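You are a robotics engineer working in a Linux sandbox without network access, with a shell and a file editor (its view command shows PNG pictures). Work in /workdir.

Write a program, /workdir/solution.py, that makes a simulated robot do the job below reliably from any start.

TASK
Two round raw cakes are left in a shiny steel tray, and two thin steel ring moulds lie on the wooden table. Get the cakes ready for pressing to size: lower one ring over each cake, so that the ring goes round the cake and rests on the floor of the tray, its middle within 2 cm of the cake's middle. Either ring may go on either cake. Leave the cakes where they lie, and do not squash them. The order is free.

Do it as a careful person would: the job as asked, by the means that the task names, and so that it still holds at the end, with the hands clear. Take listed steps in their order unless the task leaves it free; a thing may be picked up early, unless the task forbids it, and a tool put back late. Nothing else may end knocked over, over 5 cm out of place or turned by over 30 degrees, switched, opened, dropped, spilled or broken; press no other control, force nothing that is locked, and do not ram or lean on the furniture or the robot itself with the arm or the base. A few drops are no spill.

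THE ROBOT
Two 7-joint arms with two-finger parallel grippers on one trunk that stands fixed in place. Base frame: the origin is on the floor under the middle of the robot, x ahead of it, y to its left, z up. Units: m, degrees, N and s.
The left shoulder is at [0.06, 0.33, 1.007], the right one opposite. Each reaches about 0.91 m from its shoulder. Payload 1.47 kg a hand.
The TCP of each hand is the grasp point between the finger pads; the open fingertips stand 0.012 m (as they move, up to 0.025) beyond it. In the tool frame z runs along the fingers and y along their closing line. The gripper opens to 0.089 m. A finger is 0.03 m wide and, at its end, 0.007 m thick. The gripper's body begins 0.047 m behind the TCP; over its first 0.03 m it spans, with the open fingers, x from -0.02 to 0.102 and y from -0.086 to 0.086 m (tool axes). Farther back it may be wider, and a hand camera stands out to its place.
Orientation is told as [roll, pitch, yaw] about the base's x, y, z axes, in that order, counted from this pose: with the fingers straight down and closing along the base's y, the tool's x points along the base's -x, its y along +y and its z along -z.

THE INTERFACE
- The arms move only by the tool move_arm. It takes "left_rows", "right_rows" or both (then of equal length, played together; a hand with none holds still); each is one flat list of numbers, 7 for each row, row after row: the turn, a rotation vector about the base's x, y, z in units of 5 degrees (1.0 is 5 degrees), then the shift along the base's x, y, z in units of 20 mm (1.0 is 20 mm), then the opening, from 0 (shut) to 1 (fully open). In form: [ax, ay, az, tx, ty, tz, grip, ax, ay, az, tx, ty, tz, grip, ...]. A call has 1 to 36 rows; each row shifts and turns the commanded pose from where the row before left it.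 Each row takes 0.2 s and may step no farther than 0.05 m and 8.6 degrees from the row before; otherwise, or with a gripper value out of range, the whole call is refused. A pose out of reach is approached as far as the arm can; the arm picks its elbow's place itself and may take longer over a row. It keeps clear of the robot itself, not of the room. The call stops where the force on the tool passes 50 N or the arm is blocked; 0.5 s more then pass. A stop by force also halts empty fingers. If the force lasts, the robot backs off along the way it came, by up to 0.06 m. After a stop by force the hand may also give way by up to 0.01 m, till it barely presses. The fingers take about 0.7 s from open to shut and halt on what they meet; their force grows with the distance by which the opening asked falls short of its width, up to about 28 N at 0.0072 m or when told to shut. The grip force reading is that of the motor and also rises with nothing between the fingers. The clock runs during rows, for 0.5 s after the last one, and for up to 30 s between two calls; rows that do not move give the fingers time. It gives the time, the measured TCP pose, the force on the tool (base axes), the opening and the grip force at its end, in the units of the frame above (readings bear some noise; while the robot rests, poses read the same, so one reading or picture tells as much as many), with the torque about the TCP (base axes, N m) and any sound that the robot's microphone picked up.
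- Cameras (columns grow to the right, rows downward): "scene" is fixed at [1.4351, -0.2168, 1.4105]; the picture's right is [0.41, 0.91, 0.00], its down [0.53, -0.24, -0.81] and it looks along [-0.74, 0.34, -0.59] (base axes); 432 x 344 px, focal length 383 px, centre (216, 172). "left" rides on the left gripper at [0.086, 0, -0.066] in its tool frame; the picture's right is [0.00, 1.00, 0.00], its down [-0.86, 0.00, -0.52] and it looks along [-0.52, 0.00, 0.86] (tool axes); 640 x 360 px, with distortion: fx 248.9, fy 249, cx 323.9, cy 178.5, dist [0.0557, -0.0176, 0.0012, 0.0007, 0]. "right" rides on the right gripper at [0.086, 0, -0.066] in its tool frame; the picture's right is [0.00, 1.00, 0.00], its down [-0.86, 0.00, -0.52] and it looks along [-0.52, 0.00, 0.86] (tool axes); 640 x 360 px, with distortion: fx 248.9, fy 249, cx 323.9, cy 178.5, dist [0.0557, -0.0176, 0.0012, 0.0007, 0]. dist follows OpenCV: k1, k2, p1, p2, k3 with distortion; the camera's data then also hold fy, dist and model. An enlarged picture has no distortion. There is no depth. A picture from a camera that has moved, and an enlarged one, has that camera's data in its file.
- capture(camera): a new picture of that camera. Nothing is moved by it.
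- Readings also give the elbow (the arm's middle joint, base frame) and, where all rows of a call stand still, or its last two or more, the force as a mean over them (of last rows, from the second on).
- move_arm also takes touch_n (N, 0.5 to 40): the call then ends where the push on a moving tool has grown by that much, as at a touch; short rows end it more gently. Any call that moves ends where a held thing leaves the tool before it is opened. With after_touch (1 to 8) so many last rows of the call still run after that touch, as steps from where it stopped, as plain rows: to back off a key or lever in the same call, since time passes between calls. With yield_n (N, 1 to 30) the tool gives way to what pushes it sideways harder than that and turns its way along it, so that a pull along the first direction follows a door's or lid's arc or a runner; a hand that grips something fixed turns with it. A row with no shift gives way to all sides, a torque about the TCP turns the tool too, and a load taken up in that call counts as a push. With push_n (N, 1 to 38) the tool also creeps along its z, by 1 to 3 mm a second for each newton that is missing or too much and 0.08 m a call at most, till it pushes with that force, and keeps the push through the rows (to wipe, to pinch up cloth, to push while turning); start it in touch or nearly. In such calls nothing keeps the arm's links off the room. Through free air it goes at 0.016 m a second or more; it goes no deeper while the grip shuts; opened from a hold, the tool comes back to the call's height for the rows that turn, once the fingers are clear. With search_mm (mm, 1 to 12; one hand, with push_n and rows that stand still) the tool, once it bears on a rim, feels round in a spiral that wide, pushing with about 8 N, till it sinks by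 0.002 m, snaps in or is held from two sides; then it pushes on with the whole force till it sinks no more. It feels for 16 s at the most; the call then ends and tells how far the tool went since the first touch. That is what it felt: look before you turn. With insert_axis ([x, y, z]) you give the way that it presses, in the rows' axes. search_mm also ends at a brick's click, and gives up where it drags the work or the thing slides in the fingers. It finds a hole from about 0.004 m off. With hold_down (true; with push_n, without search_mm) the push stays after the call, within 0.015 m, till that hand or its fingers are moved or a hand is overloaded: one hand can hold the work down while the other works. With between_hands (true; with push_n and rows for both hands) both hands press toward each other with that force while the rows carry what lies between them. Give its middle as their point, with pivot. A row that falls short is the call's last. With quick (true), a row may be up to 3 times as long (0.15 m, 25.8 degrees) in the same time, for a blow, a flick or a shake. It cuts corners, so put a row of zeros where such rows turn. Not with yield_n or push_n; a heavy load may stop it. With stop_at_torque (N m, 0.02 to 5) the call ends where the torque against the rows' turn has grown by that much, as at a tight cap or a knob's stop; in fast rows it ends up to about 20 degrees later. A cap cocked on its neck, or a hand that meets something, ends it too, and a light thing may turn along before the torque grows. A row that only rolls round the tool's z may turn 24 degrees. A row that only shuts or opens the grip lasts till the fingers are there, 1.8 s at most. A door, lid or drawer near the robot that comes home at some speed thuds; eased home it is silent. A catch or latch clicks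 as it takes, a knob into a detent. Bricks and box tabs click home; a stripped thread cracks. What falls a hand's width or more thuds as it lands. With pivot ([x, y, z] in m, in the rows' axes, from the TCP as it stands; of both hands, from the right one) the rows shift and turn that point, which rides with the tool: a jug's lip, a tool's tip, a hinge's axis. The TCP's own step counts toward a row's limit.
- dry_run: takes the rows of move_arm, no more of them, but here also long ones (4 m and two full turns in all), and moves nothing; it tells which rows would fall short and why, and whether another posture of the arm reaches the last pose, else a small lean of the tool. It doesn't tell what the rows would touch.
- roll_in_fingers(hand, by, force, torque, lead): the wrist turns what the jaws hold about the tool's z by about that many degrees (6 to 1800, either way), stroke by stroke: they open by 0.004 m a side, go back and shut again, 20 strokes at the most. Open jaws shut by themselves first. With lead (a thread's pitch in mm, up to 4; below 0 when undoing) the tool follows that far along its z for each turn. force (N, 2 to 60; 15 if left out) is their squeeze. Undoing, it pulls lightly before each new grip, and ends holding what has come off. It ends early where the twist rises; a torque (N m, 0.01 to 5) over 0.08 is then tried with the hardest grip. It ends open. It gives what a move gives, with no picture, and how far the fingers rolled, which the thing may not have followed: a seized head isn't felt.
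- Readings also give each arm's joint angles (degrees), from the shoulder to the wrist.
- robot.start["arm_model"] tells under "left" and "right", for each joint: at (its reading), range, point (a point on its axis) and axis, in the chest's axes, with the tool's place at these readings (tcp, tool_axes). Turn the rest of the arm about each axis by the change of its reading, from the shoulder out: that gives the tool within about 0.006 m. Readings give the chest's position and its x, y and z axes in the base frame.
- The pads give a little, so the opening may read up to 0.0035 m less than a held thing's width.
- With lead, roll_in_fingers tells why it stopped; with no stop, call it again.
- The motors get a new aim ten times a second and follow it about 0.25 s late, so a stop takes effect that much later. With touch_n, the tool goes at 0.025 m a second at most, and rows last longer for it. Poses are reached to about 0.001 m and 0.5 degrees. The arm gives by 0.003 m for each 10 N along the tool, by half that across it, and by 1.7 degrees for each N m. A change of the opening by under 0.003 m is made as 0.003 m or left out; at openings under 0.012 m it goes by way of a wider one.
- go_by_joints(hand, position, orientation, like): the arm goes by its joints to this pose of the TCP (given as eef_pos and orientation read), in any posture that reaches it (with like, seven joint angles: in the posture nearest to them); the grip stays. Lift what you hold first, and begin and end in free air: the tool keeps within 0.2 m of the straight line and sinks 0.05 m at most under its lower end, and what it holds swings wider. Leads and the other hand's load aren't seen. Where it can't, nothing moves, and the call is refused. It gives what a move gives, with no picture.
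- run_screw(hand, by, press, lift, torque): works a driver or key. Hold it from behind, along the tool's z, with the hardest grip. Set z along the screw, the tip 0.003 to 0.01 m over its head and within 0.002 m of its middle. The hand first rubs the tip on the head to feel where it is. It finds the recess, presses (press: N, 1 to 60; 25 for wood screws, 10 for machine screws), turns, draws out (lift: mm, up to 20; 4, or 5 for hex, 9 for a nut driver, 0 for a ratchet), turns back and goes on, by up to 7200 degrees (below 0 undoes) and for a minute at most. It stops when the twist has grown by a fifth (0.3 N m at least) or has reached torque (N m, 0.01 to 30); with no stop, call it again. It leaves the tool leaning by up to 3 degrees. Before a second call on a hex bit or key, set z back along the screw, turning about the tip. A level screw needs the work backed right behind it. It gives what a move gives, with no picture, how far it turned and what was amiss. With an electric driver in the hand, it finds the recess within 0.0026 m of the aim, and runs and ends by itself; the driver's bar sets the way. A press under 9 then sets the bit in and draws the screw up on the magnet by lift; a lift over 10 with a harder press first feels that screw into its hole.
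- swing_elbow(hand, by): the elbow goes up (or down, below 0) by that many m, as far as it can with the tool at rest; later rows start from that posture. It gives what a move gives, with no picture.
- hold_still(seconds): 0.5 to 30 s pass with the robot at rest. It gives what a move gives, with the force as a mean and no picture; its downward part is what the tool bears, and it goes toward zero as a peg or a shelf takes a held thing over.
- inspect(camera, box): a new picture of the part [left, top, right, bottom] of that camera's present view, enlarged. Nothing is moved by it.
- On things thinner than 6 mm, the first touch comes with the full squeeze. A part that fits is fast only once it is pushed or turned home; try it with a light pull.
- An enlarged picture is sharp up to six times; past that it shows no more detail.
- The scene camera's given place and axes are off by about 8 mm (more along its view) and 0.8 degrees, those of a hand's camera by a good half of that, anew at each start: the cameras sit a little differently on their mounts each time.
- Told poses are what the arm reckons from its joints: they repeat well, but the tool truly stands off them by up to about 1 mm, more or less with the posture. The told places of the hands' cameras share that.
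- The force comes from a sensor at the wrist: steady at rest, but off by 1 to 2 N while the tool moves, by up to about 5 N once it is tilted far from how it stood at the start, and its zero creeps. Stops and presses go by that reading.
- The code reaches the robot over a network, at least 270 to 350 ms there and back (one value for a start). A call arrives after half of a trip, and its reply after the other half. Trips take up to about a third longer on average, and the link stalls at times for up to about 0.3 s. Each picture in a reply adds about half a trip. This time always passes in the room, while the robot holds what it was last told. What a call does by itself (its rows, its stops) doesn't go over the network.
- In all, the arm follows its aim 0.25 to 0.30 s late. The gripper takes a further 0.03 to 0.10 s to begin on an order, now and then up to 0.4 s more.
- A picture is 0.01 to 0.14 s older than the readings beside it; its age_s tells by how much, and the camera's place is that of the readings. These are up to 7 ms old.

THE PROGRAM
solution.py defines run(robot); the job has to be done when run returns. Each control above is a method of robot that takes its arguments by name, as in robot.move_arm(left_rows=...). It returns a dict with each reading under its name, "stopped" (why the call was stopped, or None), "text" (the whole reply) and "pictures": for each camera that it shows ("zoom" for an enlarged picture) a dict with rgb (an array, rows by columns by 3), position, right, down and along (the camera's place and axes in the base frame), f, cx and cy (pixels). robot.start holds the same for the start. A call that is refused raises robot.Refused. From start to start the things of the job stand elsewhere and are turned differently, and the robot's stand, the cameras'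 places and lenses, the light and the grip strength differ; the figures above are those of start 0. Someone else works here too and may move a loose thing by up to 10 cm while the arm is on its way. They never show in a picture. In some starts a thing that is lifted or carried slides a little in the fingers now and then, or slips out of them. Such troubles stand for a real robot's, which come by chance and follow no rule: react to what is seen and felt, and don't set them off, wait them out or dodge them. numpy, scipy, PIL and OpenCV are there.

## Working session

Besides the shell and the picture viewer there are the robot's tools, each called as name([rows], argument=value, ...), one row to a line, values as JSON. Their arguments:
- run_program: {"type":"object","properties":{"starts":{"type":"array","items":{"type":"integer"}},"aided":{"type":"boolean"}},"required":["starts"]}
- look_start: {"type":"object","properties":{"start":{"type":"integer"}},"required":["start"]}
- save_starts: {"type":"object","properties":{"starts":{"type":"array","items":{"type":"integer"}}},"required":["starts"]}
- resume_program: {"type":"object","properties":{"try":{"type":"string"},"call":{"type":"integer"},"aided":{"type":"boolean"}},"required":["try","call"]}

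Start 0 reads:
t: 0.0
left_eef_pos: [0.4111, 0.2134, 1.0665]
left_orientation: [0.0, 0.0, 0.1]
left_wrist_force: [0.0, 0.0, 0.0]
left_wrist_torque: [0.0, 0.0, 0.0]
left_width: 0.0888
left_gripper_force: 0.0
left_joint angles: [58.0, -25.8, -31.5, 121.3, -13.3, 81.3, -148.8]
left_elbow: [0.0371, 0.418, 1.2897]
right_eef_pos: [0.6037, -0.2608, 0.9943]
right_orientation: [0.0, 0.0, 0.1]
right_wrist_force: [0.0, 0.0, 0.0]
right_wrist_torque: [0.0, 0.0, 0.0]
right_width: 0.0888
right_gripper_force: 0.0
right_joint angles: [-48.2, 31.3, 71.3, 93.1, -30.3, 77.7, -152.7]
right_elbow: [0.2082, -0.421, 1.2488]
chest position: [-0.0, -0.0, 1.007]
chest axes: [[1.0, 0.0004, 0.0], [-0.0004, 1.0, 0.0], [0.0, 0.0, 1.0]]
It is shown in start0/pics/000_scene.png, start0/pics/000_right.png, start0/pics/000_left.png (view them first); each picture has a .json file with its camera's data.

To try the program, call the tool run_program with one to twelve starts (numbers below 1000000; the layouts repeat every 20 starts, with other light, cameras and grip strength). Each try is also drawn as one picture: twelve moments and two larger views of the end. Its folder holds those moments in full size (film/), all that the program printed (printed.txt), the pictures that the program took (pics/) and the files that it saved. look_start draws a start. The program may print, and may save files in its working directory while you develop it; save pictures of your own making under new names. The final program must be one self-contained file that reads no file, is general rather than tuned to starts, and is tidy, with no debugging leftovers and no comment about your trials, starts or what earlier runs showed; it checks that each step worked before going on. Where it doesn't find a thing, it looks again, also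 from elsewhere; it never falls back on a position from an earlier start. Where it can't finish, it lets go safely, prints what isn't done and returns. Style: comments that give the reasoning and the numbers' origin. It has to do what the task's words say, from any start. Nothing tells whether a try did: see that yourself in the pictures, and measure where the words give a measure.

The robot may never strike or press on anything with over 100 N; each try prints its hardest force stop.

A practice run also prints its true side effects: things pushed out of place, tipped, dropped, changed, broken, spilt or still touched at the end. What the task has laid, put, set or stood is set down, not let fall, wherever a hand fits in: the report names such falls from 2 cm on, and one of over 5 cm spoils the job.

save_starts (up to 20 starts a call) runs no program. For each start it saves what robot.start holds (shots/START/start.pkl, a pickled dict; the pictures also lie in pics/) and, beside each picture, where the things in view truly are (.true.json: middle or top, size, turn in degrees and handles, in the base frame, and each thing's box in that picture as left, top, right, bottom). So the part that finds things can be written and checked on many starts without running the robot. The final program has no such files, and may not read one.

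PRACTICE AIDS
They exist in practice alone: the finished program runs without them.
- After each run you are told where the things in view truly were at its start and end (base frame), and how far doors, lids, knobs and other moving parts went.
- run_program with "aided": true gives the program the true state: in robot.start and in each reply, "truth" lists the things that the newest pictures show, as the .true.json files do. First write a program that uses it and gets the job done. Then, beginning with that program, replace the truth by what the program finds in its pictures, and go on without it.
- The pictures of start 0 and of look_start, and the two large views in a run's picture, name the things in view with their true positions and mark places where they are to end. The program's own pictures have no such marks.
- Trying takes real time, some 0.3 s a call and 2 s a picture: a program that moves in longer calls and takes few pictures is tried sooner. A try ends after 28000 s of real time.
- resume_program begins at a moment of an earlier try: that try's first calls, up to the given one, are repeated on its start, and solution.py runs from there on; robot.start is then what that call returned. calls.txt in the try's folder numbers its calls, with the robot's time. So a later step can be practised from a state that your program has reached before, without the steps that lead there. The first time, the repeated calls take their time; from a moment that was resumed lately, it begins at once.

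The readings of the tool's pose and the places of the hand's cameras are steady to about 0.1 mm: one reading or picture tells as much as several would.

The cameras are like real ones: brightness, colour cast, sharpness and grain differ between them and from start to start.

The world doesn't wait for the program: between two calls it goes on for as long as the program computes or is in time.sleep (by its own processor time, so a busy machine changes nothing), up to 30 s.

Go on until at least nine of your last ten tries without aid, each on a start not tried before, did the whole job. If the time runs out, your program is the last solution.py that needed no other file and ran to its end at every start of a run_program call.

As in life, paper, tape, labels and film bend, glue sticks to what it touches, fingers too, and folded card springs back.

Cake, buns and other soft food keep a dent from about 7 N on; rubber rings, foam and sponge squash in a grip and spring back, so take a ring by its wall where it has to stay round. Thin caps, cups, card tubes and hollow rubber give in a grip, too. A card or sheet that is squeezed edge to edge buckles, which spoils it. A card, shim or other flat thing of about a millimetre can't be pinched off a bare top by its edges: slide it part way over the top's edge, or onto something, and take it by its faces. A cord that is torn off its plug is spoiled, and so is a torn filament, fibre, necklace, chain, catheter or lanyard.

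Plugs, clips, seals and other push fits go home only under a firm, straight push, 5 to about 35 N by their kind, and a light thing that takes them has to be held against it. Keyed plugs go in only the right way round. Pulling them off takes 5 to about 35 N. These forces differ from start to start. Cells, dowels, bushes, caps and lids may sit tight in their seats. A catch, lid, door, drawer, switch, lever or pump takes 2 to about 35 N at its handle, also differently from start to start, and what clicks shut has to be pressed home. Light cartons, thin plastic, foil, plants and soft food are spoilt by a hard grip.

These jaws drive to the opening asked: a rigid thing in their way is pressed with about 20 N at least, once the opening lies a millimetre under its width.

```bash
cd /workdir; ls -laR . | head -60; cat start0/pics/*.json
```

```text
.:
total 16
drwxr-xr-x  4 agent agent 4096 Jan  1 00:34 .
drwxr-xr-x 22 root  root  4096 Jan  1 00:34 ..
drwxr-xr-x  2 agent agent 4096 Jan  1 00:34 pics
drwxr-xr-x  3 agent agent 4096 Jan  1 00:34 start0

./pics:
total 8
drwxr-xr-x 2 agent agent 4096 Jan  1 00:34 .
drwxr-xr-x 4 agent agent 4096 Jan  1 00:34 ..

./start0:
total 12
drwxr-xr-x 3 agent agent 4096 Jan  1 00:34 .
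drwxr-xr-x 4 agent agent 4096 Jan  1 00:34 ..
drwxr-xr-x 2 agent agent 4096 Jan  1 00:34 pics

./start0/pics:
total 936
drwxr-xr-x 2 agent agent   4096 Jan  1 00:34 .
drwxr-xr-x 3 agent agent   4096 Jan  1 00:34 ..
-rw-r--r-- 1 agent agent    274 Jan  1  1970 000_left.json
-rw-r--r-- 1 agent agent 361433 Jan  1  1970 000_left.png
-rw-r--r-- 1 agent agent    268 Jan  1  1970 000_right.json
-rw-r--r-- 1 agent agent 339532 Jan  1  1970 000_right.png
-rw-r--r-- 1 agent agent    198 Jan  1  1970 000_scene.json
-rw-r--r-- 1 agent agent 229748 Jan  1  1970 000_scene.png
{"position": [0.3251, 0.2135, 1.1328], "right": [-0.0021, 1.0, -0.0007], "down": [0.8562, 0.0022, 0.5167], "along": [0.5167, 0.0005, -0.8562], "f": 248.9, "cx": 323.9, "cy": 178.5, "fy": 249.0, "dist": [0.0557, -0.0176, 0.0012, 0.0007, 0], "model": "radial", "age_s": 0.033}{"position": [0.5174, -0.2602, 1.0607], "right": [-0.0013, 1.0, -0.0], "down": [0.856, 0.0011, 0.517], "along": [0.517, 0.0006, -0.856], "f": 248.9, "cx": 323.9, "cy": 178.5, "fy": 249.0, "dist": [0.0557, -0.0176, 0.0012, 0.0007, 0], "model": "radial", "age_s": 0.039}{"position": [1.4351, -0.2168, 1.4105], "right": [0.4143, 0.9102, 0.0], "down": [0.5329, -0.2425, -0.8107], "along": [-0.7379, 0.3358, -0.5855], "f": 383.3, "cx": 216.0, "cy": 172.0, "age_s": 0.051}
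```

View /workdir/start0/pics/000_scene.png

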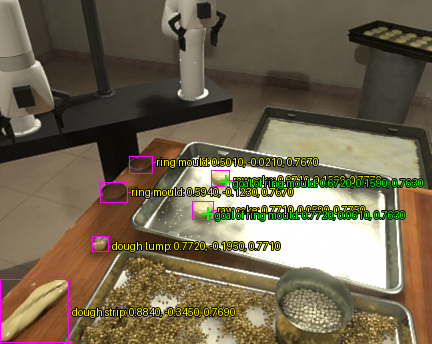

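View /workdir/start0/pics/000_right.png

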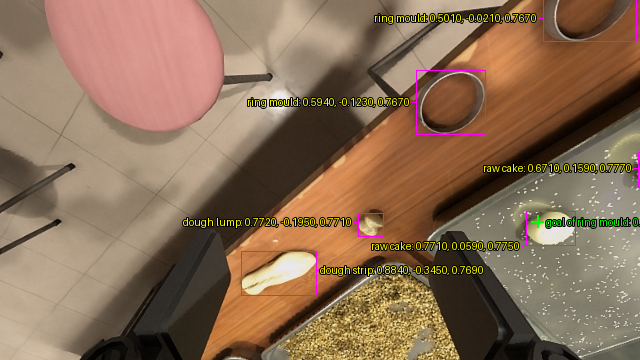

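View /workdir/start0/pics/000_left.png

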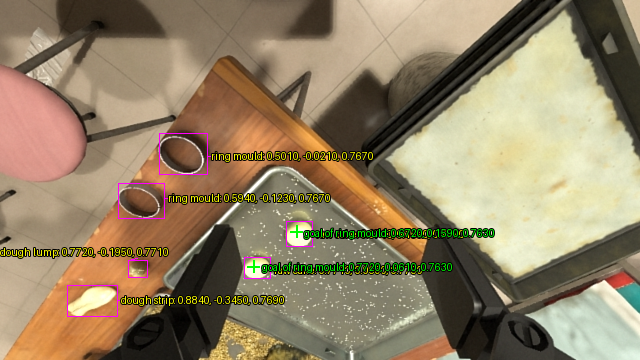

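save_starts(starts=[0,1,2,3,4,5,6,7,8,9,10,11,12,13,14,15,16,17,18,19])

```text
shots/0: start.pkl, pics/000_scene.true.json, pics/000_right.true.json, pics/000_left.true.json
shots/1: start.pkl, pics/000_scene.true.json, pics/000_right.true.json, pics/000_left.true.json
shots/2: start.pkl, pics/000_scene.true.json, pics/000_right.true.json, pics/000_left.true.json
shots/3: start.pkl, pics/000_scene.true.json, pics/000_right.true.json, pics/000_left.true.json
shots/4: start.pkl, pics/000_scene.true.json, pics/000_right.true.json, pics/000_left.true.json
shots/5: start.pkl, pics/000_scene.true.json, pics/000_right.true.json, pics/000_left.true.json
shots/6: start.pkl, pics/000_scene.true.json, pics/000_right.true.json, pics/000_left.true.json
shots/7: start.pkl, pics/000_scene.true.json, pics/000_right.true.json, pics/000_left.true.json
shots/8: start.pkl, pics/000_scene.true.json, pics/000_right.true.json, pics/000_left.true.json
shots/9: start.pkl, pics/000_scene.true.json, pics/000_right.true.json, pics/000_left.true.json
shots/10: start.pkl, pics/000_scene.true.json, pics/000_right.true.json, pics/000_left.true.json
shots/11: start.pkl, pics/000_scene.true.json, pics/000_right.true.json, pics/000_left.true.json
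shots/12: start.pkl, pics/000_scene.true.json, pics/000_right.true.json, pics/000_left.true.json
shots/13: start.pkl, pics/000_scene.true.json, pics/000_right.true.json, pics/000_left.true.json
shots/14: start.pkl, pics/000_scene.true.json, pics/000_right.true.json, pics/000_left.true.json
shots/15: start.pkl, pics/000_scene.true.json, pics/000_right.true.json, pics/000_left.true.json
shots/16: start.pkl, pics/000_scene.true.json, pics/000_right.true.json, pics/000_left.true.json
shots/17: start.pkl, pics/000_scene.true.json, pics/000_right.true.json, pics/000_left.true.json
shots/18: start.pkl, pics/000_scene.true.json, pics/000_right.true.json, pics/000_left.true.json
shots/19: start.pkl, pics/000_scene.true.json, pics/000_right.true.json, pics/000_left.true.json
```

```bash
cd /workdir; ls -R shots/0; cat shots/0/pics/000_scene.true.json; echo; python3 -c "
import pickle
d=pickle.load(open('shots/0/start.pkl','rb'))
for k,v in d.items():
    if k=='pictures':
        for c,p in v.items(): print(c,{a:(b if a!='rgb' else b.shape) for a,b in p.items()})
    else: print(k,repr(v))
"; nproc; free -g; python3 -V; pip list 2>/dev/null
```

```text
shots/0:
pics
start.pkl

shots/0/pics:
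000_left.json
000_left.png
000_left.true.json
000_right.json
000_right.png
000_right.true.json
000_scene.json
000_scene.png
000_scene.true.json
{"time_s": 0.0, "things": [{"name": "ring mould", "centre": [0.501, -0.021, 0.767], "size": [0.067, 0.067, 0.014], "yaw": 77.0, "tilt": 0, "foot_top_z": [0.76, 0.774], "box": [129, 156, 152, 173]}, {"name": "tray bottom", "top": [0.841, 0.217, 0.763], "size": [0.342, 0.542], "yaw": -44.0}, {"name": "ring mould", "centre": [0.594, -0.123, 0.767], "size": [0.067, 0.067, 0.014], "yaw": -51.0, "tilt": 0, "foot_top_z": [0.76, 0.774], "box": [100, 182, 127, 202]}, {"name": "raw cake", "centre": [0.671, 0.159, 0.777], "corners": [[0.684, 0.181, 0.777], [0.649, 0.173, 0.778], [0.658, 0.138, 0.778], [0.694, 0.146, 0.778]], "top_z": 0.791, "box": [211, 170, 229, 186]}, {"name": "raw cake", "centre": [0.771, 0.059, 0.775], "corners": [[0.79, 0.078, 0.776], [0.755, 0.081, 0.776], [0.752, 0.044, 0.777], [0.788, 0.041, 0.777]], "top_z": 0.788, "box": [192, 201, 213, 219]}, {"name": "dough lump", "centre": [0.772, -0.195, 0.771], "corners": [[0.788, -0.188, 0.766], [0.774, -0.178, 0.771], [0.756, -0.192, 0.771], [0.771, -0.212, 0.771]], "top_z": 0.782, "box": [92, 236, 108, 251]}, {"name": "dough strip", "centre": [0.884, -0.345, 0.769], "corners": [[0.865, -0.282, 0.765], [0.838, -0.304, 0.767], [0.914, -0.412, 0.771], [0.935, -0.39, 0.766]], "top_z": 0.782, "box": [0, 279, 68, 342]}]}
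stopped None
text 't: 0.0\nleft_eef_pos: [0.4111, 0.2134, 1.0665]\nleft_orientation: [0.0, 0.0, 0.1]\nleft_wrist_force: [0.0, 0.0, 0.0]\nleft_wrist_torque: [0.0, 0.0, 0.0]\nleft_width: 0.0888\nleft_gripper_force: 0.0\nleft_joint angles: [58.0, -25.8, -31.5, 121.3, -13.3, 81.3, -148.8]\nleft_elbow: [0.0371, 0.418, 1.2897]\nright_eef_pos: [0.6037, -0.2608, 0.9943]\nright_orientation: [0.0, 0.0, 0.1]\nright_wrist_force: [0.0, 0.0, 0.0]\nright_wrist_torque: [0.0, 0.0, 0.0]\nright_width: 0.0888\nright_gripper_force: 0.0\nright_joint angles: [-48.2, 31.3, 71.3, 93.1, -30.3, 77.7, -152.7]\nright_elbow: [0.2082, -0.421, 1.2488]\nchest position: [-0.0, -0.0, 1.007]\nchest axes: [[1.0, 0.0004, 0.0], [-0.0004, 1.0, 0.0], [0.0, 0.0, 1.0]]'
t 0.0
left_eef_pos [0.4111, 0.2134, 1.0665]
left_orientation [0.0, 0.0, 0.1]
left_wrist_force [0.0, 0.0, 0.0]
left_wrist_torque [0.0, 0.0, 0.0]
left_width 0.0888
left_gripper_force 0.0
left_joint angles [58.0, -25.8, -31.5, 121.3, -13.3, 81.3, -148.8]
left_elbow [0.0371, 0.418, 1.2897]
right_eef_pos [0.6037, -0.2608, 0.9943]
right_orientation [0.0, 0.0, 0.1]
right_wrist_force [0.0, 0.0, 0.0]
right_wrist_torque [0.0, 0.0, 0.0]
right_width 0.0888
right_gripper_force 0.0
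right_joint angles [-48.2, 31.3, 71.3, 93.1, -30.3, 77.7, -152.7]
right_elbow [0.2082, -0.421, 1.2488]
chest position [-0.0, -0.0, 1.007]
chest axes [[1.0, 0.0004, 0.0], [-0.0004, 1.0, 0.0], [0.0, 0.0, 1.0]]
scene {'position': array([ 1.4351, -0.2168,  1.4105]), 'right': array([0.4143, 0.9102, 0.    ]), 'down': array([ 0.5329, -0.2425, -0.8107]), 'along': array([-0.7379,  0.3358, -0.5855]), 'f': 383.3, 'cx': 216.0, 'cy': 172.0, 'age_s': 0.051, 'rgb': (344, 432, 3)}
right {'position': array([ 0.5174, -0.2602,  1.0607]), 'right': array([-0.0013,  1.    , -0.    ]), 'down': array([0.856 , 0.0011, 0.517 ]), 'along': array([ 5.17e-01,  6.00e-04, -8.56e-01]), 'f': 248.9, 'cx': 323.9, 'cy': 178.5, 'fy': 249.0, 'dist': array([ 0.0557, -0.0176,  0.0012,  0.0007,  0.    ]), 'model': 'radial', 'age_s': 0.039, 'rgb': (360, 640, 3)}
left {'position': array([0.3251, 0.2135, 1.1328]), 'right': array([-2.1e-03,  1.0e+00, -7.0e-04]), 'down': array([0.8562, 0.0022, 0.5167]), 'along': array([ 5.167e-01,  5.000e-04, -8.562e-01]), 'f': 248.9, 'cx': 323.9, 'cy': 178.5, 'fy': 249.0, 'dist': array([ 0.0557, -0.0176,  0.0012,  0.0007,  0.    ]), 'model': 'radial', 'age_s': 0.033, 'rgb': (360, 640, 3)}
arm_model {'left': {'at': [57.97, -25.76, -31.47, 121.26, -13.27, 81.32, -148.77], 'range': [[-175.0, 175.0], [-116.0, 118.0], [-175.0, 175.0], [-3.0, 181.0], [-175.0, 175.0], [-95.0, 178.0], [-175.0, 175.0]], 'point': [[0.06, 0.33, 0.0], [0.06, 0.33, 0.0], [-0.0075, 0.4379, 0.2639], [0.0371, 0.4183, 0.2833], [0.3459, 0.2526, 0.3064], [0.3459, 0.2526, 0.3064], [0.4109, 0.2133, 0.2094]], 'axis': [[0.0, 0.0, -1.0], [0.8478, 0.5304, 0.0], [0.2305, -0.3684, -0.9007], [0.4736, 0.851, -0.2269], [-0.8462, 0.5111, 0.1505], [0.517, 0.856, 0.0001], [-0.0004, 0.0001, 1.0]], 'slides': [False, False, False, False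, False, False, False], 'tcp': [0.411, 0.2133, 0.0596], 'tool_axes': [[-1.0, -0.0017, -0.0004], [-0.0017, 1.0, -0.0001], [0.0004, -0.0001, -1.0]]}, 'right': {'at': [-48.22, 31.32, 71.33, 93.15, -30.27, 77.67, -152.74], 'range': [[-175.0, 175.0], [-116.0, 118.0], [-175.0, 175.0], [-3.0, 181.0], [-175.0, 175.0], [-95.0, 178.0], [-175.0, 175.0]], 'point': [[0.06, -0.33, 0.0], [0.06, -0.33, 0.0], [0.1615, -0.4436, 0.2503], [0.2081, -0.4211, 0.2416], [0.5361, -0.2958, 0.234], [0.5361, -0.2958, 0.234], [0.6037, -0.261, 0.1371]], 'axis': [[0.0, 0.0, 1.0], [0.7457, 0.6663, 0.0], [0.3463, -0.3876, 0.8543], [-0.3007, 0.8168, 0.4924], [0.8683, 0.448, -0.213], [-0.4586, 0.8887, -0.0001], [0.0006, 0.0002, -1.0]], 'slides': [False, False, False, False, False, False, False], 'tcp': [0.6038, -0.2609, -0.0127], 'tool_axes': [[-1.0, -0.0006, -0.0006], [-0.0006, 1.0, 0.0002], [0.0006, 0.0002, -1.0]]}}
2
               total        used        free      shared  buff/cache   available
Mem:               3           0           3           0           0           3
Swap:              0           0           0
Python 3.13.15
```

```bash
cd /workdir; mkdir -p dev; cat > dev/ov.py <<'E'
import pickle,json,numpy as np,cv2
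for cam in ['scene','left','right']:
  ims=[]
  for s in range(20):
    d=pickle.load(open(f'shots/{s}/start.pkl','rb'))
    im=d['pictures'][cam]['rgb'][:,:,::-1].copy()
    cv2.putText(im,str(s),(5,20),0,0.7,(0,255,255),2)
    ims.append(im)
  if cam=='scene':
    cv2.imwrite('dev/ov_scene.png',np.vstack([np.hstack(ims[i*4:i*4+4]) for i in range(5)]))
  else:
    ims.append(ims[0]*0)
    cv2.imwrite(f'dev/ov_{cam}0.png',np.vstack([np.hstack(ims[i*3:i*3+3]) for i in range(4)]))
    cv2.imwrite(f'dev/ov_{cam}1.png',np.vstack([np.hstack(ims[i*3:i*3+3]) for i in range(4,7)]))
for s in range(20):
    d=pickle.load(open(f'shots/{s}/start.pkl','rb'))
    th={}
    for cam in ['scene','left','right']:
        for t in json.load(open(f'shots/{s}/pics/000_{cam}.true.json'))['things']:
            th[(t['name'],tuple(t.get('centre',t.get('top'))))]=t
    print(s,d['left_eef_pos'],d['right_eef_pos'],d['left_orientation'],d['chest position'],d['pictures']['scene']['position'],d['pictures']['scene']['f'],d['pictures']['left']['f'])
    for k,t in sorted(th.items()):
        ex=''
        if 'corners' in t:
            c=np.array(t['corners']); ex=(np.round(np.linalg.norm(c[0]-c[1]),3),np.round(np.linalg.norm(c[1]-c[2]),3),t['top_z'])
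        print('    ',k,t.get('size'),t.get('yaw'),[float(e) for e in ex])
E
python3 dev/ov.py
```

```text
0 [0.4111, 0.2134, 1.0665] [0.6037, -0.2608, 0.9943] [0.0, 0.0, 0.1] [-0.0, -0.0, 1.007] [ 1.4351 -0.2168  1.4105] 383.3 248.9
     ('dough lump', (0.772, -0.195, 0.771)) None None [0.018, 0.023, 0.782]
     ('dough strip', (0.884, -0.345, 0.769)) None None [0.035, 0.132, 0.782]
     ('raw cake', (0.671, 0.159, 0.777)) None None [0.036, 0.036, 0.791]
     ('raw cake', (0.771, 0.059, 0.775)) None None [0.035, 0.037, 0.788]
     ('ring mould', (0.501, -0.021, 0.767)) [0.067, 0.067, 0.014] 77.0 []
     ('ring mould', (0.594, -0.123, 0.767)) [0.067, 0.067, 0.014] -51.0 []
     ('tray bottom', (0.841, 0.217, 0.763)) [0.342, 0.542] -44.0 []
1 [0.3585, 0.1591, 1.0918] [0.426, -0.1804, 1.0106] [0.0, -0.1, 0.0] [0.0001, -0.0, 1.0069] [ 0.4873 -0.7184  1.448 ] 367.9 248.9
     ('raw cake', (0.707, 0.053, 0.777)) None None [0.037, 0.036, 0.791]
     ('raw cake', (0.806, -0.047, 0.775)) None None [0.036, 0.037, 0.788]
     ('ring mould', (0.466, -0.033, 0.767)) [0.067, 0.067, 0.014] 107.0 []
     ('ring mould', (0.597, -0.179, 0.767)) [0.067, 0.067, 0.014] -98.0 []
     ('tray bottom', (0.876, 0.111, 0.763)) [0.342, 0.542] -44.0 []
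2 [0.4479, 0.1169, 0.9824] [0.5122, -0.2777, 0.9974] [0.0, 0.0, 0.1] [-0.0, 0.0001, 1.007] [0.9915 0.7739 1.4934] 468.7 248.9
     ('dough lump', (0.772, -0.265, 0.771)) None None [0.018, 0.023, 0.782]
     ('raw cake', (0.671, 0.088, 0.777)) None None [0.036, 0.036, 0.791]
     ('raw cake', (0.771, -0.011, 0.775)) None None [0.035, 0.036, 0.788]
     ('ring mould', (0.525, -0.102, 0.767)) [0.067, 0.067, 0.014] 162.0 []
     ('ring mould', (0.64, -0.157, 0.767)) [0.067, 0.067, 0.014] -60.0 []
     ('steel tray', (0.841, 0.147, 0.783)) [0.4, 0.6, 0.046] -44.0 []
     ('tray bottom', (0.841, 0.147, 0.763)) [0.342, 0.542] -44.0 []
3 [0.4638, 0.1814, 1.0063] [0.4274, -0.1762, 1.0632] [0.0, 0.0, 0.1] [0.0001, -0.0, 1.007] [1.5033 0.5815 1.7843] 472.6 248.9
     ('dough lump', (0.737, -0.301, 0.771)) None None [0.019, 0.022, 0.782]
     ('raw cake', (0.636, 0.053, 0.777)) None None [0.037, 0.037, 0.791]
     ('raw cake', (0.736, -0.047, 0.775)) None None [0.036, 0.037, 0.788]
     ('ring mould', (0.401, -0.012, 0.767)) [0.067, 0.067, 0.014] -145.0 []
     ('ring mould', (0.473, -0.116, 0.767)) [0.067, 0.067, 0.014] -156.0 []
     ('steel tray', (0.805, 0.111, 0.783)) [0.4, 0.6, 0.046] -44.0 []
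     ('tray bottom', (0.805, 0.111, 0.763)) [0.342, 0.542] -44.0 []
4 [0.4433, 0.1331, 1.0449] [0.4107, -0.2126, 1.0518] [0.0, 0.0, 0.0] [0.0, -0.0001, 1.0069] [1.5183 0.6511 1.7569] 472.6 248.9
     ('raw cake', (0.671, 0.088, 0.777)) None None [0.036, 0.036, 0.791]
     ('raw cake', (0.771, -0.011, 0.775)) None None [0.035, 0.036, 0.788]
     ('ring mould', (0.491, -0.087, 0.767)) [0.067, 0.067, 0.014] -110.0 []
     ('ring mould', (0.607, -0.199, 0.767)) [0.067, 0.067, 0.014] 44.0 []
     ('tray bottom', (0.841, 0.147, 0.763)) [0.342, 0.542] -44.0 []
5 [0.3793, 0.0969, 1.0865] [0.4157, -0.2033, 1.0574] [0.0, 0.0, 0.0] [0.0001, 0.0001, 1.0071] [1.1045 0.5297 1.6484] 355.2 248.9
     ('raw cake', (0.671, 0.018, 0.777)) None None [0.036, 0.036, 0.791]
     ('raw cake', (0.771, -0.082, 0.775)) None None [0.036, 0.037, 0.788]
     ('ring mould', (0.417, -0.084, 0.767)) [0.067, 0.067, 0.014] 27.0 []
     ('ring mould', (0.564, -0.195, 0.767)) [0.067, 0.067, 0.014] 26.0 []
     ('tray bottom', (0.841, 0.076, 0.763)) [0.342, 0.542] -44.0 []
6 [0.3699, 0.1295, 1.0721] [0.4073, -0.2194, 1.0428] [0.0, -0.1, 0.1] [-0.0001, 0.0001, 1.0069] [ 0.9107 -0.665   1.4635] 361.3 248.9
     ('raw cake', (0.671, 0.088, 0.777)) None None [0.036, 0.036, 0.791]
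     ('raw cake', (0.771, -0.011, 0.775)) None None [0.035, 0.036, 0.788]
     ('ring mould', (0.479, -0.01, 0.767)) [0.067, 0.067, 0.014] 25.0 []
     ('ring mould', (0.608, -0.144, 0.767)) [0.067, 0.067, 0.014] -47.0 []
     ('tray bottom', (0.841, 0.147, 0.763)) [0.342, 0.542] -44.0 []
7 [0.41, 0.2142, 1.0259] [0.5945, -0.2529, 0.9833] [0.0, 0.0, 0.0] [0.0001, 0.0002, 1.0069] [ 1.2274 -0.1753  1.608 ] 472.6 248.9
     ('dough lump', (0.702, -0.265, 0.771)) None None [0.018, 0.023, 0.782]
     ('dough strip', (0.813, -0.416, 0.769)) None None [0.035, 0.132, 0.782]
     ('raw cake', (0.601, 0.088, 0.777)) None None [0.037, 0.036, 0.791]
     ('raw cake', (0.7, -0.011, 0.775)) None None [0.036, 0.036, 0.788]
     ('ring mould', (0.348, 0.016, 0.767)) [0.067, 0.067, 0.014] 109.0 []
     ('ring mould', (0.52, -0.116, 0.767)) [0.067, 0.067, 0.014] 60.0 []
     ('steel tray', (0.77, 0.147, 0.783)) [0.4, 0.6, 0.046] -44.0 []
     ('tray bottom', (0.77, 0.147, 0.763)) [0.342, 0.542] -44.0 []
8 [0.3701, 0.1281, 1.0784] [0.4192, -0.1957, 1.0604] [0.0, 0.0, 0.0] [0.0001, -0.0, 1.007] [0.2224 0.821  1.402 ] 378.9 248.9
     ('raw cake', (0.671, 0.159, 0.777)) None None [0.036, 0.036, 0.791]
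     ('raw cake', (0.771, 0.059, 0.775)) None None [0.035, 0.037, 0.788]
     ('ring mould', (0.535, -0.035, 0.767)) [0.067, 0.067, 0.014] 134.0 []
     ('ring mould', (0.638, -0.128, 0.767)) [0.067, 0.067, 0.014] -18.0 []
     ('tray bottom', (0.841, 0.217, 0.763)) [0.342, 0.542] -44.0 []
9 [0.4432, 0.1301, 1.0228] [0.4549, -0.2246, 1.0464] [-0.1, 0.1, 0.0] [-0.0, 0.0, 1.0068] [ 1.2874 -0.1265  1.6422] 472.6 248.9
     ('dough lump', (0.772, -0.265, 0.771)) None None [0.018, 0.023, 0.782]
     ('raw cake', (0.671, 0.088, 0.777)) None None [0.036, 0.036, 0.791]
     ('raw cake', (0.771, -0.011, 0.775)) None None [0.035, 0.036, 0.788]
     ('ring mould', (0.489, -0.053, 0.767)) [0.067, 0.067, 0.014] 134.0 []
     ('ring mould', (0.605, -0.125, 0.767)) [0.067, 0.067, 0.014] 40.0 []
     ('tray bottom', (0.841, 0.147, 0.763)) [0.342, 0.542] -44.0 []
10 [0.4185, 0.1984, 1.0162] [0.4338, -0.2463, 1.0289] [0.0, 0.1, 0.1] [0.0, 0.0002, 1.007] [1.1492 0.4256 1.7018] 297.8 248.9
     ('dough lump', (0.772, -0.265, 0.771)) None None [0.018, 0.023, 0.782]
     ('raw cake', (0.671, 0.088, 0.777)) None None [0.036, 0.036, 0.791]
     ('raw cake', (0.771, -0.011, 0.775)) None None [0.035, 0.036, 0.788]
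     ('ring mould', (0.467, -0.03, 0.767)) [0.067, 0.067, 0.014] 130.0 []
     ('ring mould', (0.603, -0.165, 0.767)) [0.067, 0.067, 0.014] 169.0 []
     ('tray bottom', (0.841, 0.147, 0.763)) [0.342, 0.542] -44.0 []
11 [0.3712, 0.124, 1.0699] [0.5556, -0.3574, 1.0275] [0.0, 0.0, 0.0] [-0.0002, 0.0, 1.0069] [1.1225 0.3729 1.7099] 300.4 248.9
     ('dough lump', (0.737, -0.301, 0.771)) None None [0.019, 0.022, 0.782]
     ('dough strip', (0.848, -0.451, 0.769)) None None [0.035, 0.132, 0.782]
     ('raw cake', (0.636, 0.053, 0.777)) None None [0.037, 0.037, 0.791]
     ('raw cake', (0.736, -0.047, 0.775)) None None [0.036, 0.037, 0.788]
     ('ring mould', (0.395, -0.065, 0.767)) [0.067, 0.067, 0.014] -18.0 []
     ('ring mould', (0.546, -0.161, 0.767)) [0.067, 0.067, 0.014] 170.0 []
     ('tray bottom', (0.805, 0.111, 0.763)) [0.342, 0.542] -44.0 []
12 [0.4357, 0.1555, 1.0093] [0.4169, -0.2013, 1.0439] [0.0, 0.0, 0.0] [-0.0001, -0.0001, 1.0071] [1.2997 0.2405 1.6507] 290.2 248.9
     ('raw cake', (0.671, 0.088, 0.777)) None None [0.036, 0.036, 0.791]
     ('raw cake', (0.771, -0.011, 0.775)) None None [0.035, 0.036, 0.788]
     ('ring mould', (0.471, -0.032, 0.767)) [0.067, 0.067, 0.014] -27.0 []
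     ('ring mould', (0.572, -0.163, 0.767)) [0.067, 0.067, 0.014] -145.0 []
     ('tray bottom', (0.841, 0.147, 0.763)) [0.342, 0.542] -44.0 []
13 [0.4316, 0.1668, 0.9966] [0.4909, -0.2201, 0.9827] [0.0, 0.0, 0.0] [-0.0002, 0.0, 1.007] [1.2367 0.5494 1.5615] 328.8 248.9
     ('dough lump', (0.772, -0.265, 0.771)) None None [0.018, 0.023, 0.782]
     ('raw cake', (0.671, 0.088, 0.777)) None None [0.036, 0.036, 0.791]
     ('raw cake', (0.771, -0.011, 0.775)) None None [0.035, 0.036, 0.788]
     ('ring mould', (0.46, -0.06, 0.767)) [0.067, 0.067, 0.014] -170.0 []
     ('ring mould', (0.617, -0.146, 0.767)) [0.067, 0.067, 0.014] -52.0 []
     ('tray bottom', (0.841, 0.147, 0.763)) [0.342, 0.542] -44.0 []
14 [0.448, 0.2101, 0.9997] [0.4353, -0.1573, 1.0723] [0.1, 0.0, -0.1] [0.0, 0.0001, 1.0072] [1.1615 0.6933 1.5683] 345.1 248.9
     ('raw cake', (0.671, 0.159, 0.777)) None None [0.036, 0.036, 0.791]
     ('raw cake', (0.771, 0.059, 0.775)) None None [0.035, 0.037, 0.788]
     ('ring mould', (0.467, 0.059, 0.767)) [0.067, 0.067, 0.014] 72.0 []
     ('ring mould', (0.571, -0.103, 0.767)) [0.067, 0.067, 0.014] 153.0 []
     ('tray bottom', (0.841, 0.217, 0.763)) [0.342, 0.542] -44.0 []
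15 [0.452, 0.1986, 1.0533] [0.4173, -0.2008, 1.0262] [0.0, 0.0, 0.0] [0.0, -0.0001, 1.0069] [1.7795 0.1766 1.5861] 467.8 248.9
     ('dough lump', (0.737, -0.23, 0.771)) None None [0.019, 0.022, 0.782]
     ('raw cake', (0.636, 0.124, 0.777)) None None [0.037, 0.036, 0.791]
     ('raw cake', (0.736, 0.024, 0.775)) None None [0.036, 0.037, 0.788]
     ('ring mould', (0.379, 0.023, 0.767)) [0.067, 0.067, 0.014] -135.0 []
     ('ring mould', (0.521, -0.109, 0.767)) [0.067, 0.067, 0.014] -97.0 []
     ('tray bottom', (0.805, 0.182, 0.763)) [0.342, 0.542] -44.0 []
16 [0.4227, 0.189, 1.0401] [0.5368, -0.3264, 1.0114] [-0.1, 0.0, 0.0] [0.0001, 0.0001, 1.0072] [1.2387 0.5039 1.5965] 313.6 248.9
     ('dough lump', (0.772, -0.265, 0.771)) None None [0.018, 0.023, 0.782]
     ('dough strip', (0.884, -0.416, 0.769)) None None [0.035, 0.131, 0.782]
     ('raw cake', (0.671, 0.088, 0.777)) None None [0.036, 0.036, 0.791]
     ('raw cake', (0.771, -0.011, 0.775)) None None [0.035, 0.036, 0.788]
     ('ring mould', (0.457, -0.048, 0.767)) [0.067, 0.067, 0.014] -65.0 []
     ('ring mould', (0.628, -0.178, 0.767)) [0.067, 0.067, 0.014] -115.0 []
     ('tray bottom', (0.841, 0.147, 0.763)) [0.342, 0.542] -44.0 []
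17 [0.4391, 0.1439, 1.0162] [0.4127, -0.2084, 1.0719] [0.0, 0.1, -0.1] [-0.0, -0.0001, 1.007] [1.3329 0.3496 1.5442] 472.6 248.9
     ('raw cake', (0.636, 0.053, 0.777)) None None [0.037, 0.037, 0.791]
     ('raw cake', (0.736, -0.047, 0.775)) None None [0.036, 0.037, 0.788]
     ('ring mould', (0.403, -0.001, 0.767)) [0.067, 0.067, 0.014] 78.0 []
     ('ring mould', (0.502, -0.16, 0.767)) [0.067, 0.067, 0.014] -113.0 []
     ('steel tray', (0.805, 0.111, 0.783)) [0.4, 0.6, 0.046] -44.0 []
     ('tray bottom', (0.805, 0.111, 0.763)) [0.342, 0.542] -44.0 []
18 [0.4385, 0.148, 1.0085] [0.4008, -0.2312, 1.0648] [0.2, 0.0, -0.1] [0.0, 0.0002, 1.0069] [0.8374 0.7786 1.5598] 395.4 248.9
     ('raw cake', (0.671, 0.088, 0.777)) None None [0.036, 0.036, 0.791]
     ('raw cake', (0.771, -0.011, 0.775)) None None [0.035, 0.036, 0.788]
     ('ring mould', (0.503, -0.042, 0.767)) [0.067, 0.067, 0.014] 88.0 []
     ('ring mould', (0.594, -0.127, 0.767)) [0.067, 0.067, 0.014] 115.0 []
     ('tray bottom', (0.841, 0.147, 0.763)) [0.342, 0.542] -44.0 []
19 [0.4482, 0.1144, 1.0328] [0.4488, -0.2426, 1.0493] [0.0, 0.0, 0.0] [-0.0, 0.0, 1.0071] [ 1.1472 -0.3928  1.5726] 472.6 248.9
     ('dough lump', (0.737, -0.301, 0.771)) None None [0.019, 0.022, 0.782]
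     ('raw cake', (0.636, 0.053, 0.777)) None None [0.037, 0.037, 0.791]
     ('raw cake', (0.736, -0.047, 0.775)) None None [0.036, 0.037, 0.788]
     ('ring mould', (0.42, -0.018, 0.767)) [0.067, 0.067, 0.014] 59.0 []
     ('ring mould', (0.52, -0.124, 0.767)) [0.067, 0.067, 0.014] 169.0 []
     ('steel tray', (0.805, 0.111, 0.783)) [0.4, 0.6, 0.046] -44.0 []
     ('tray bottom', (0.805, 0.111, 0.763)) [0.342, 0.542] -44.0 []
```

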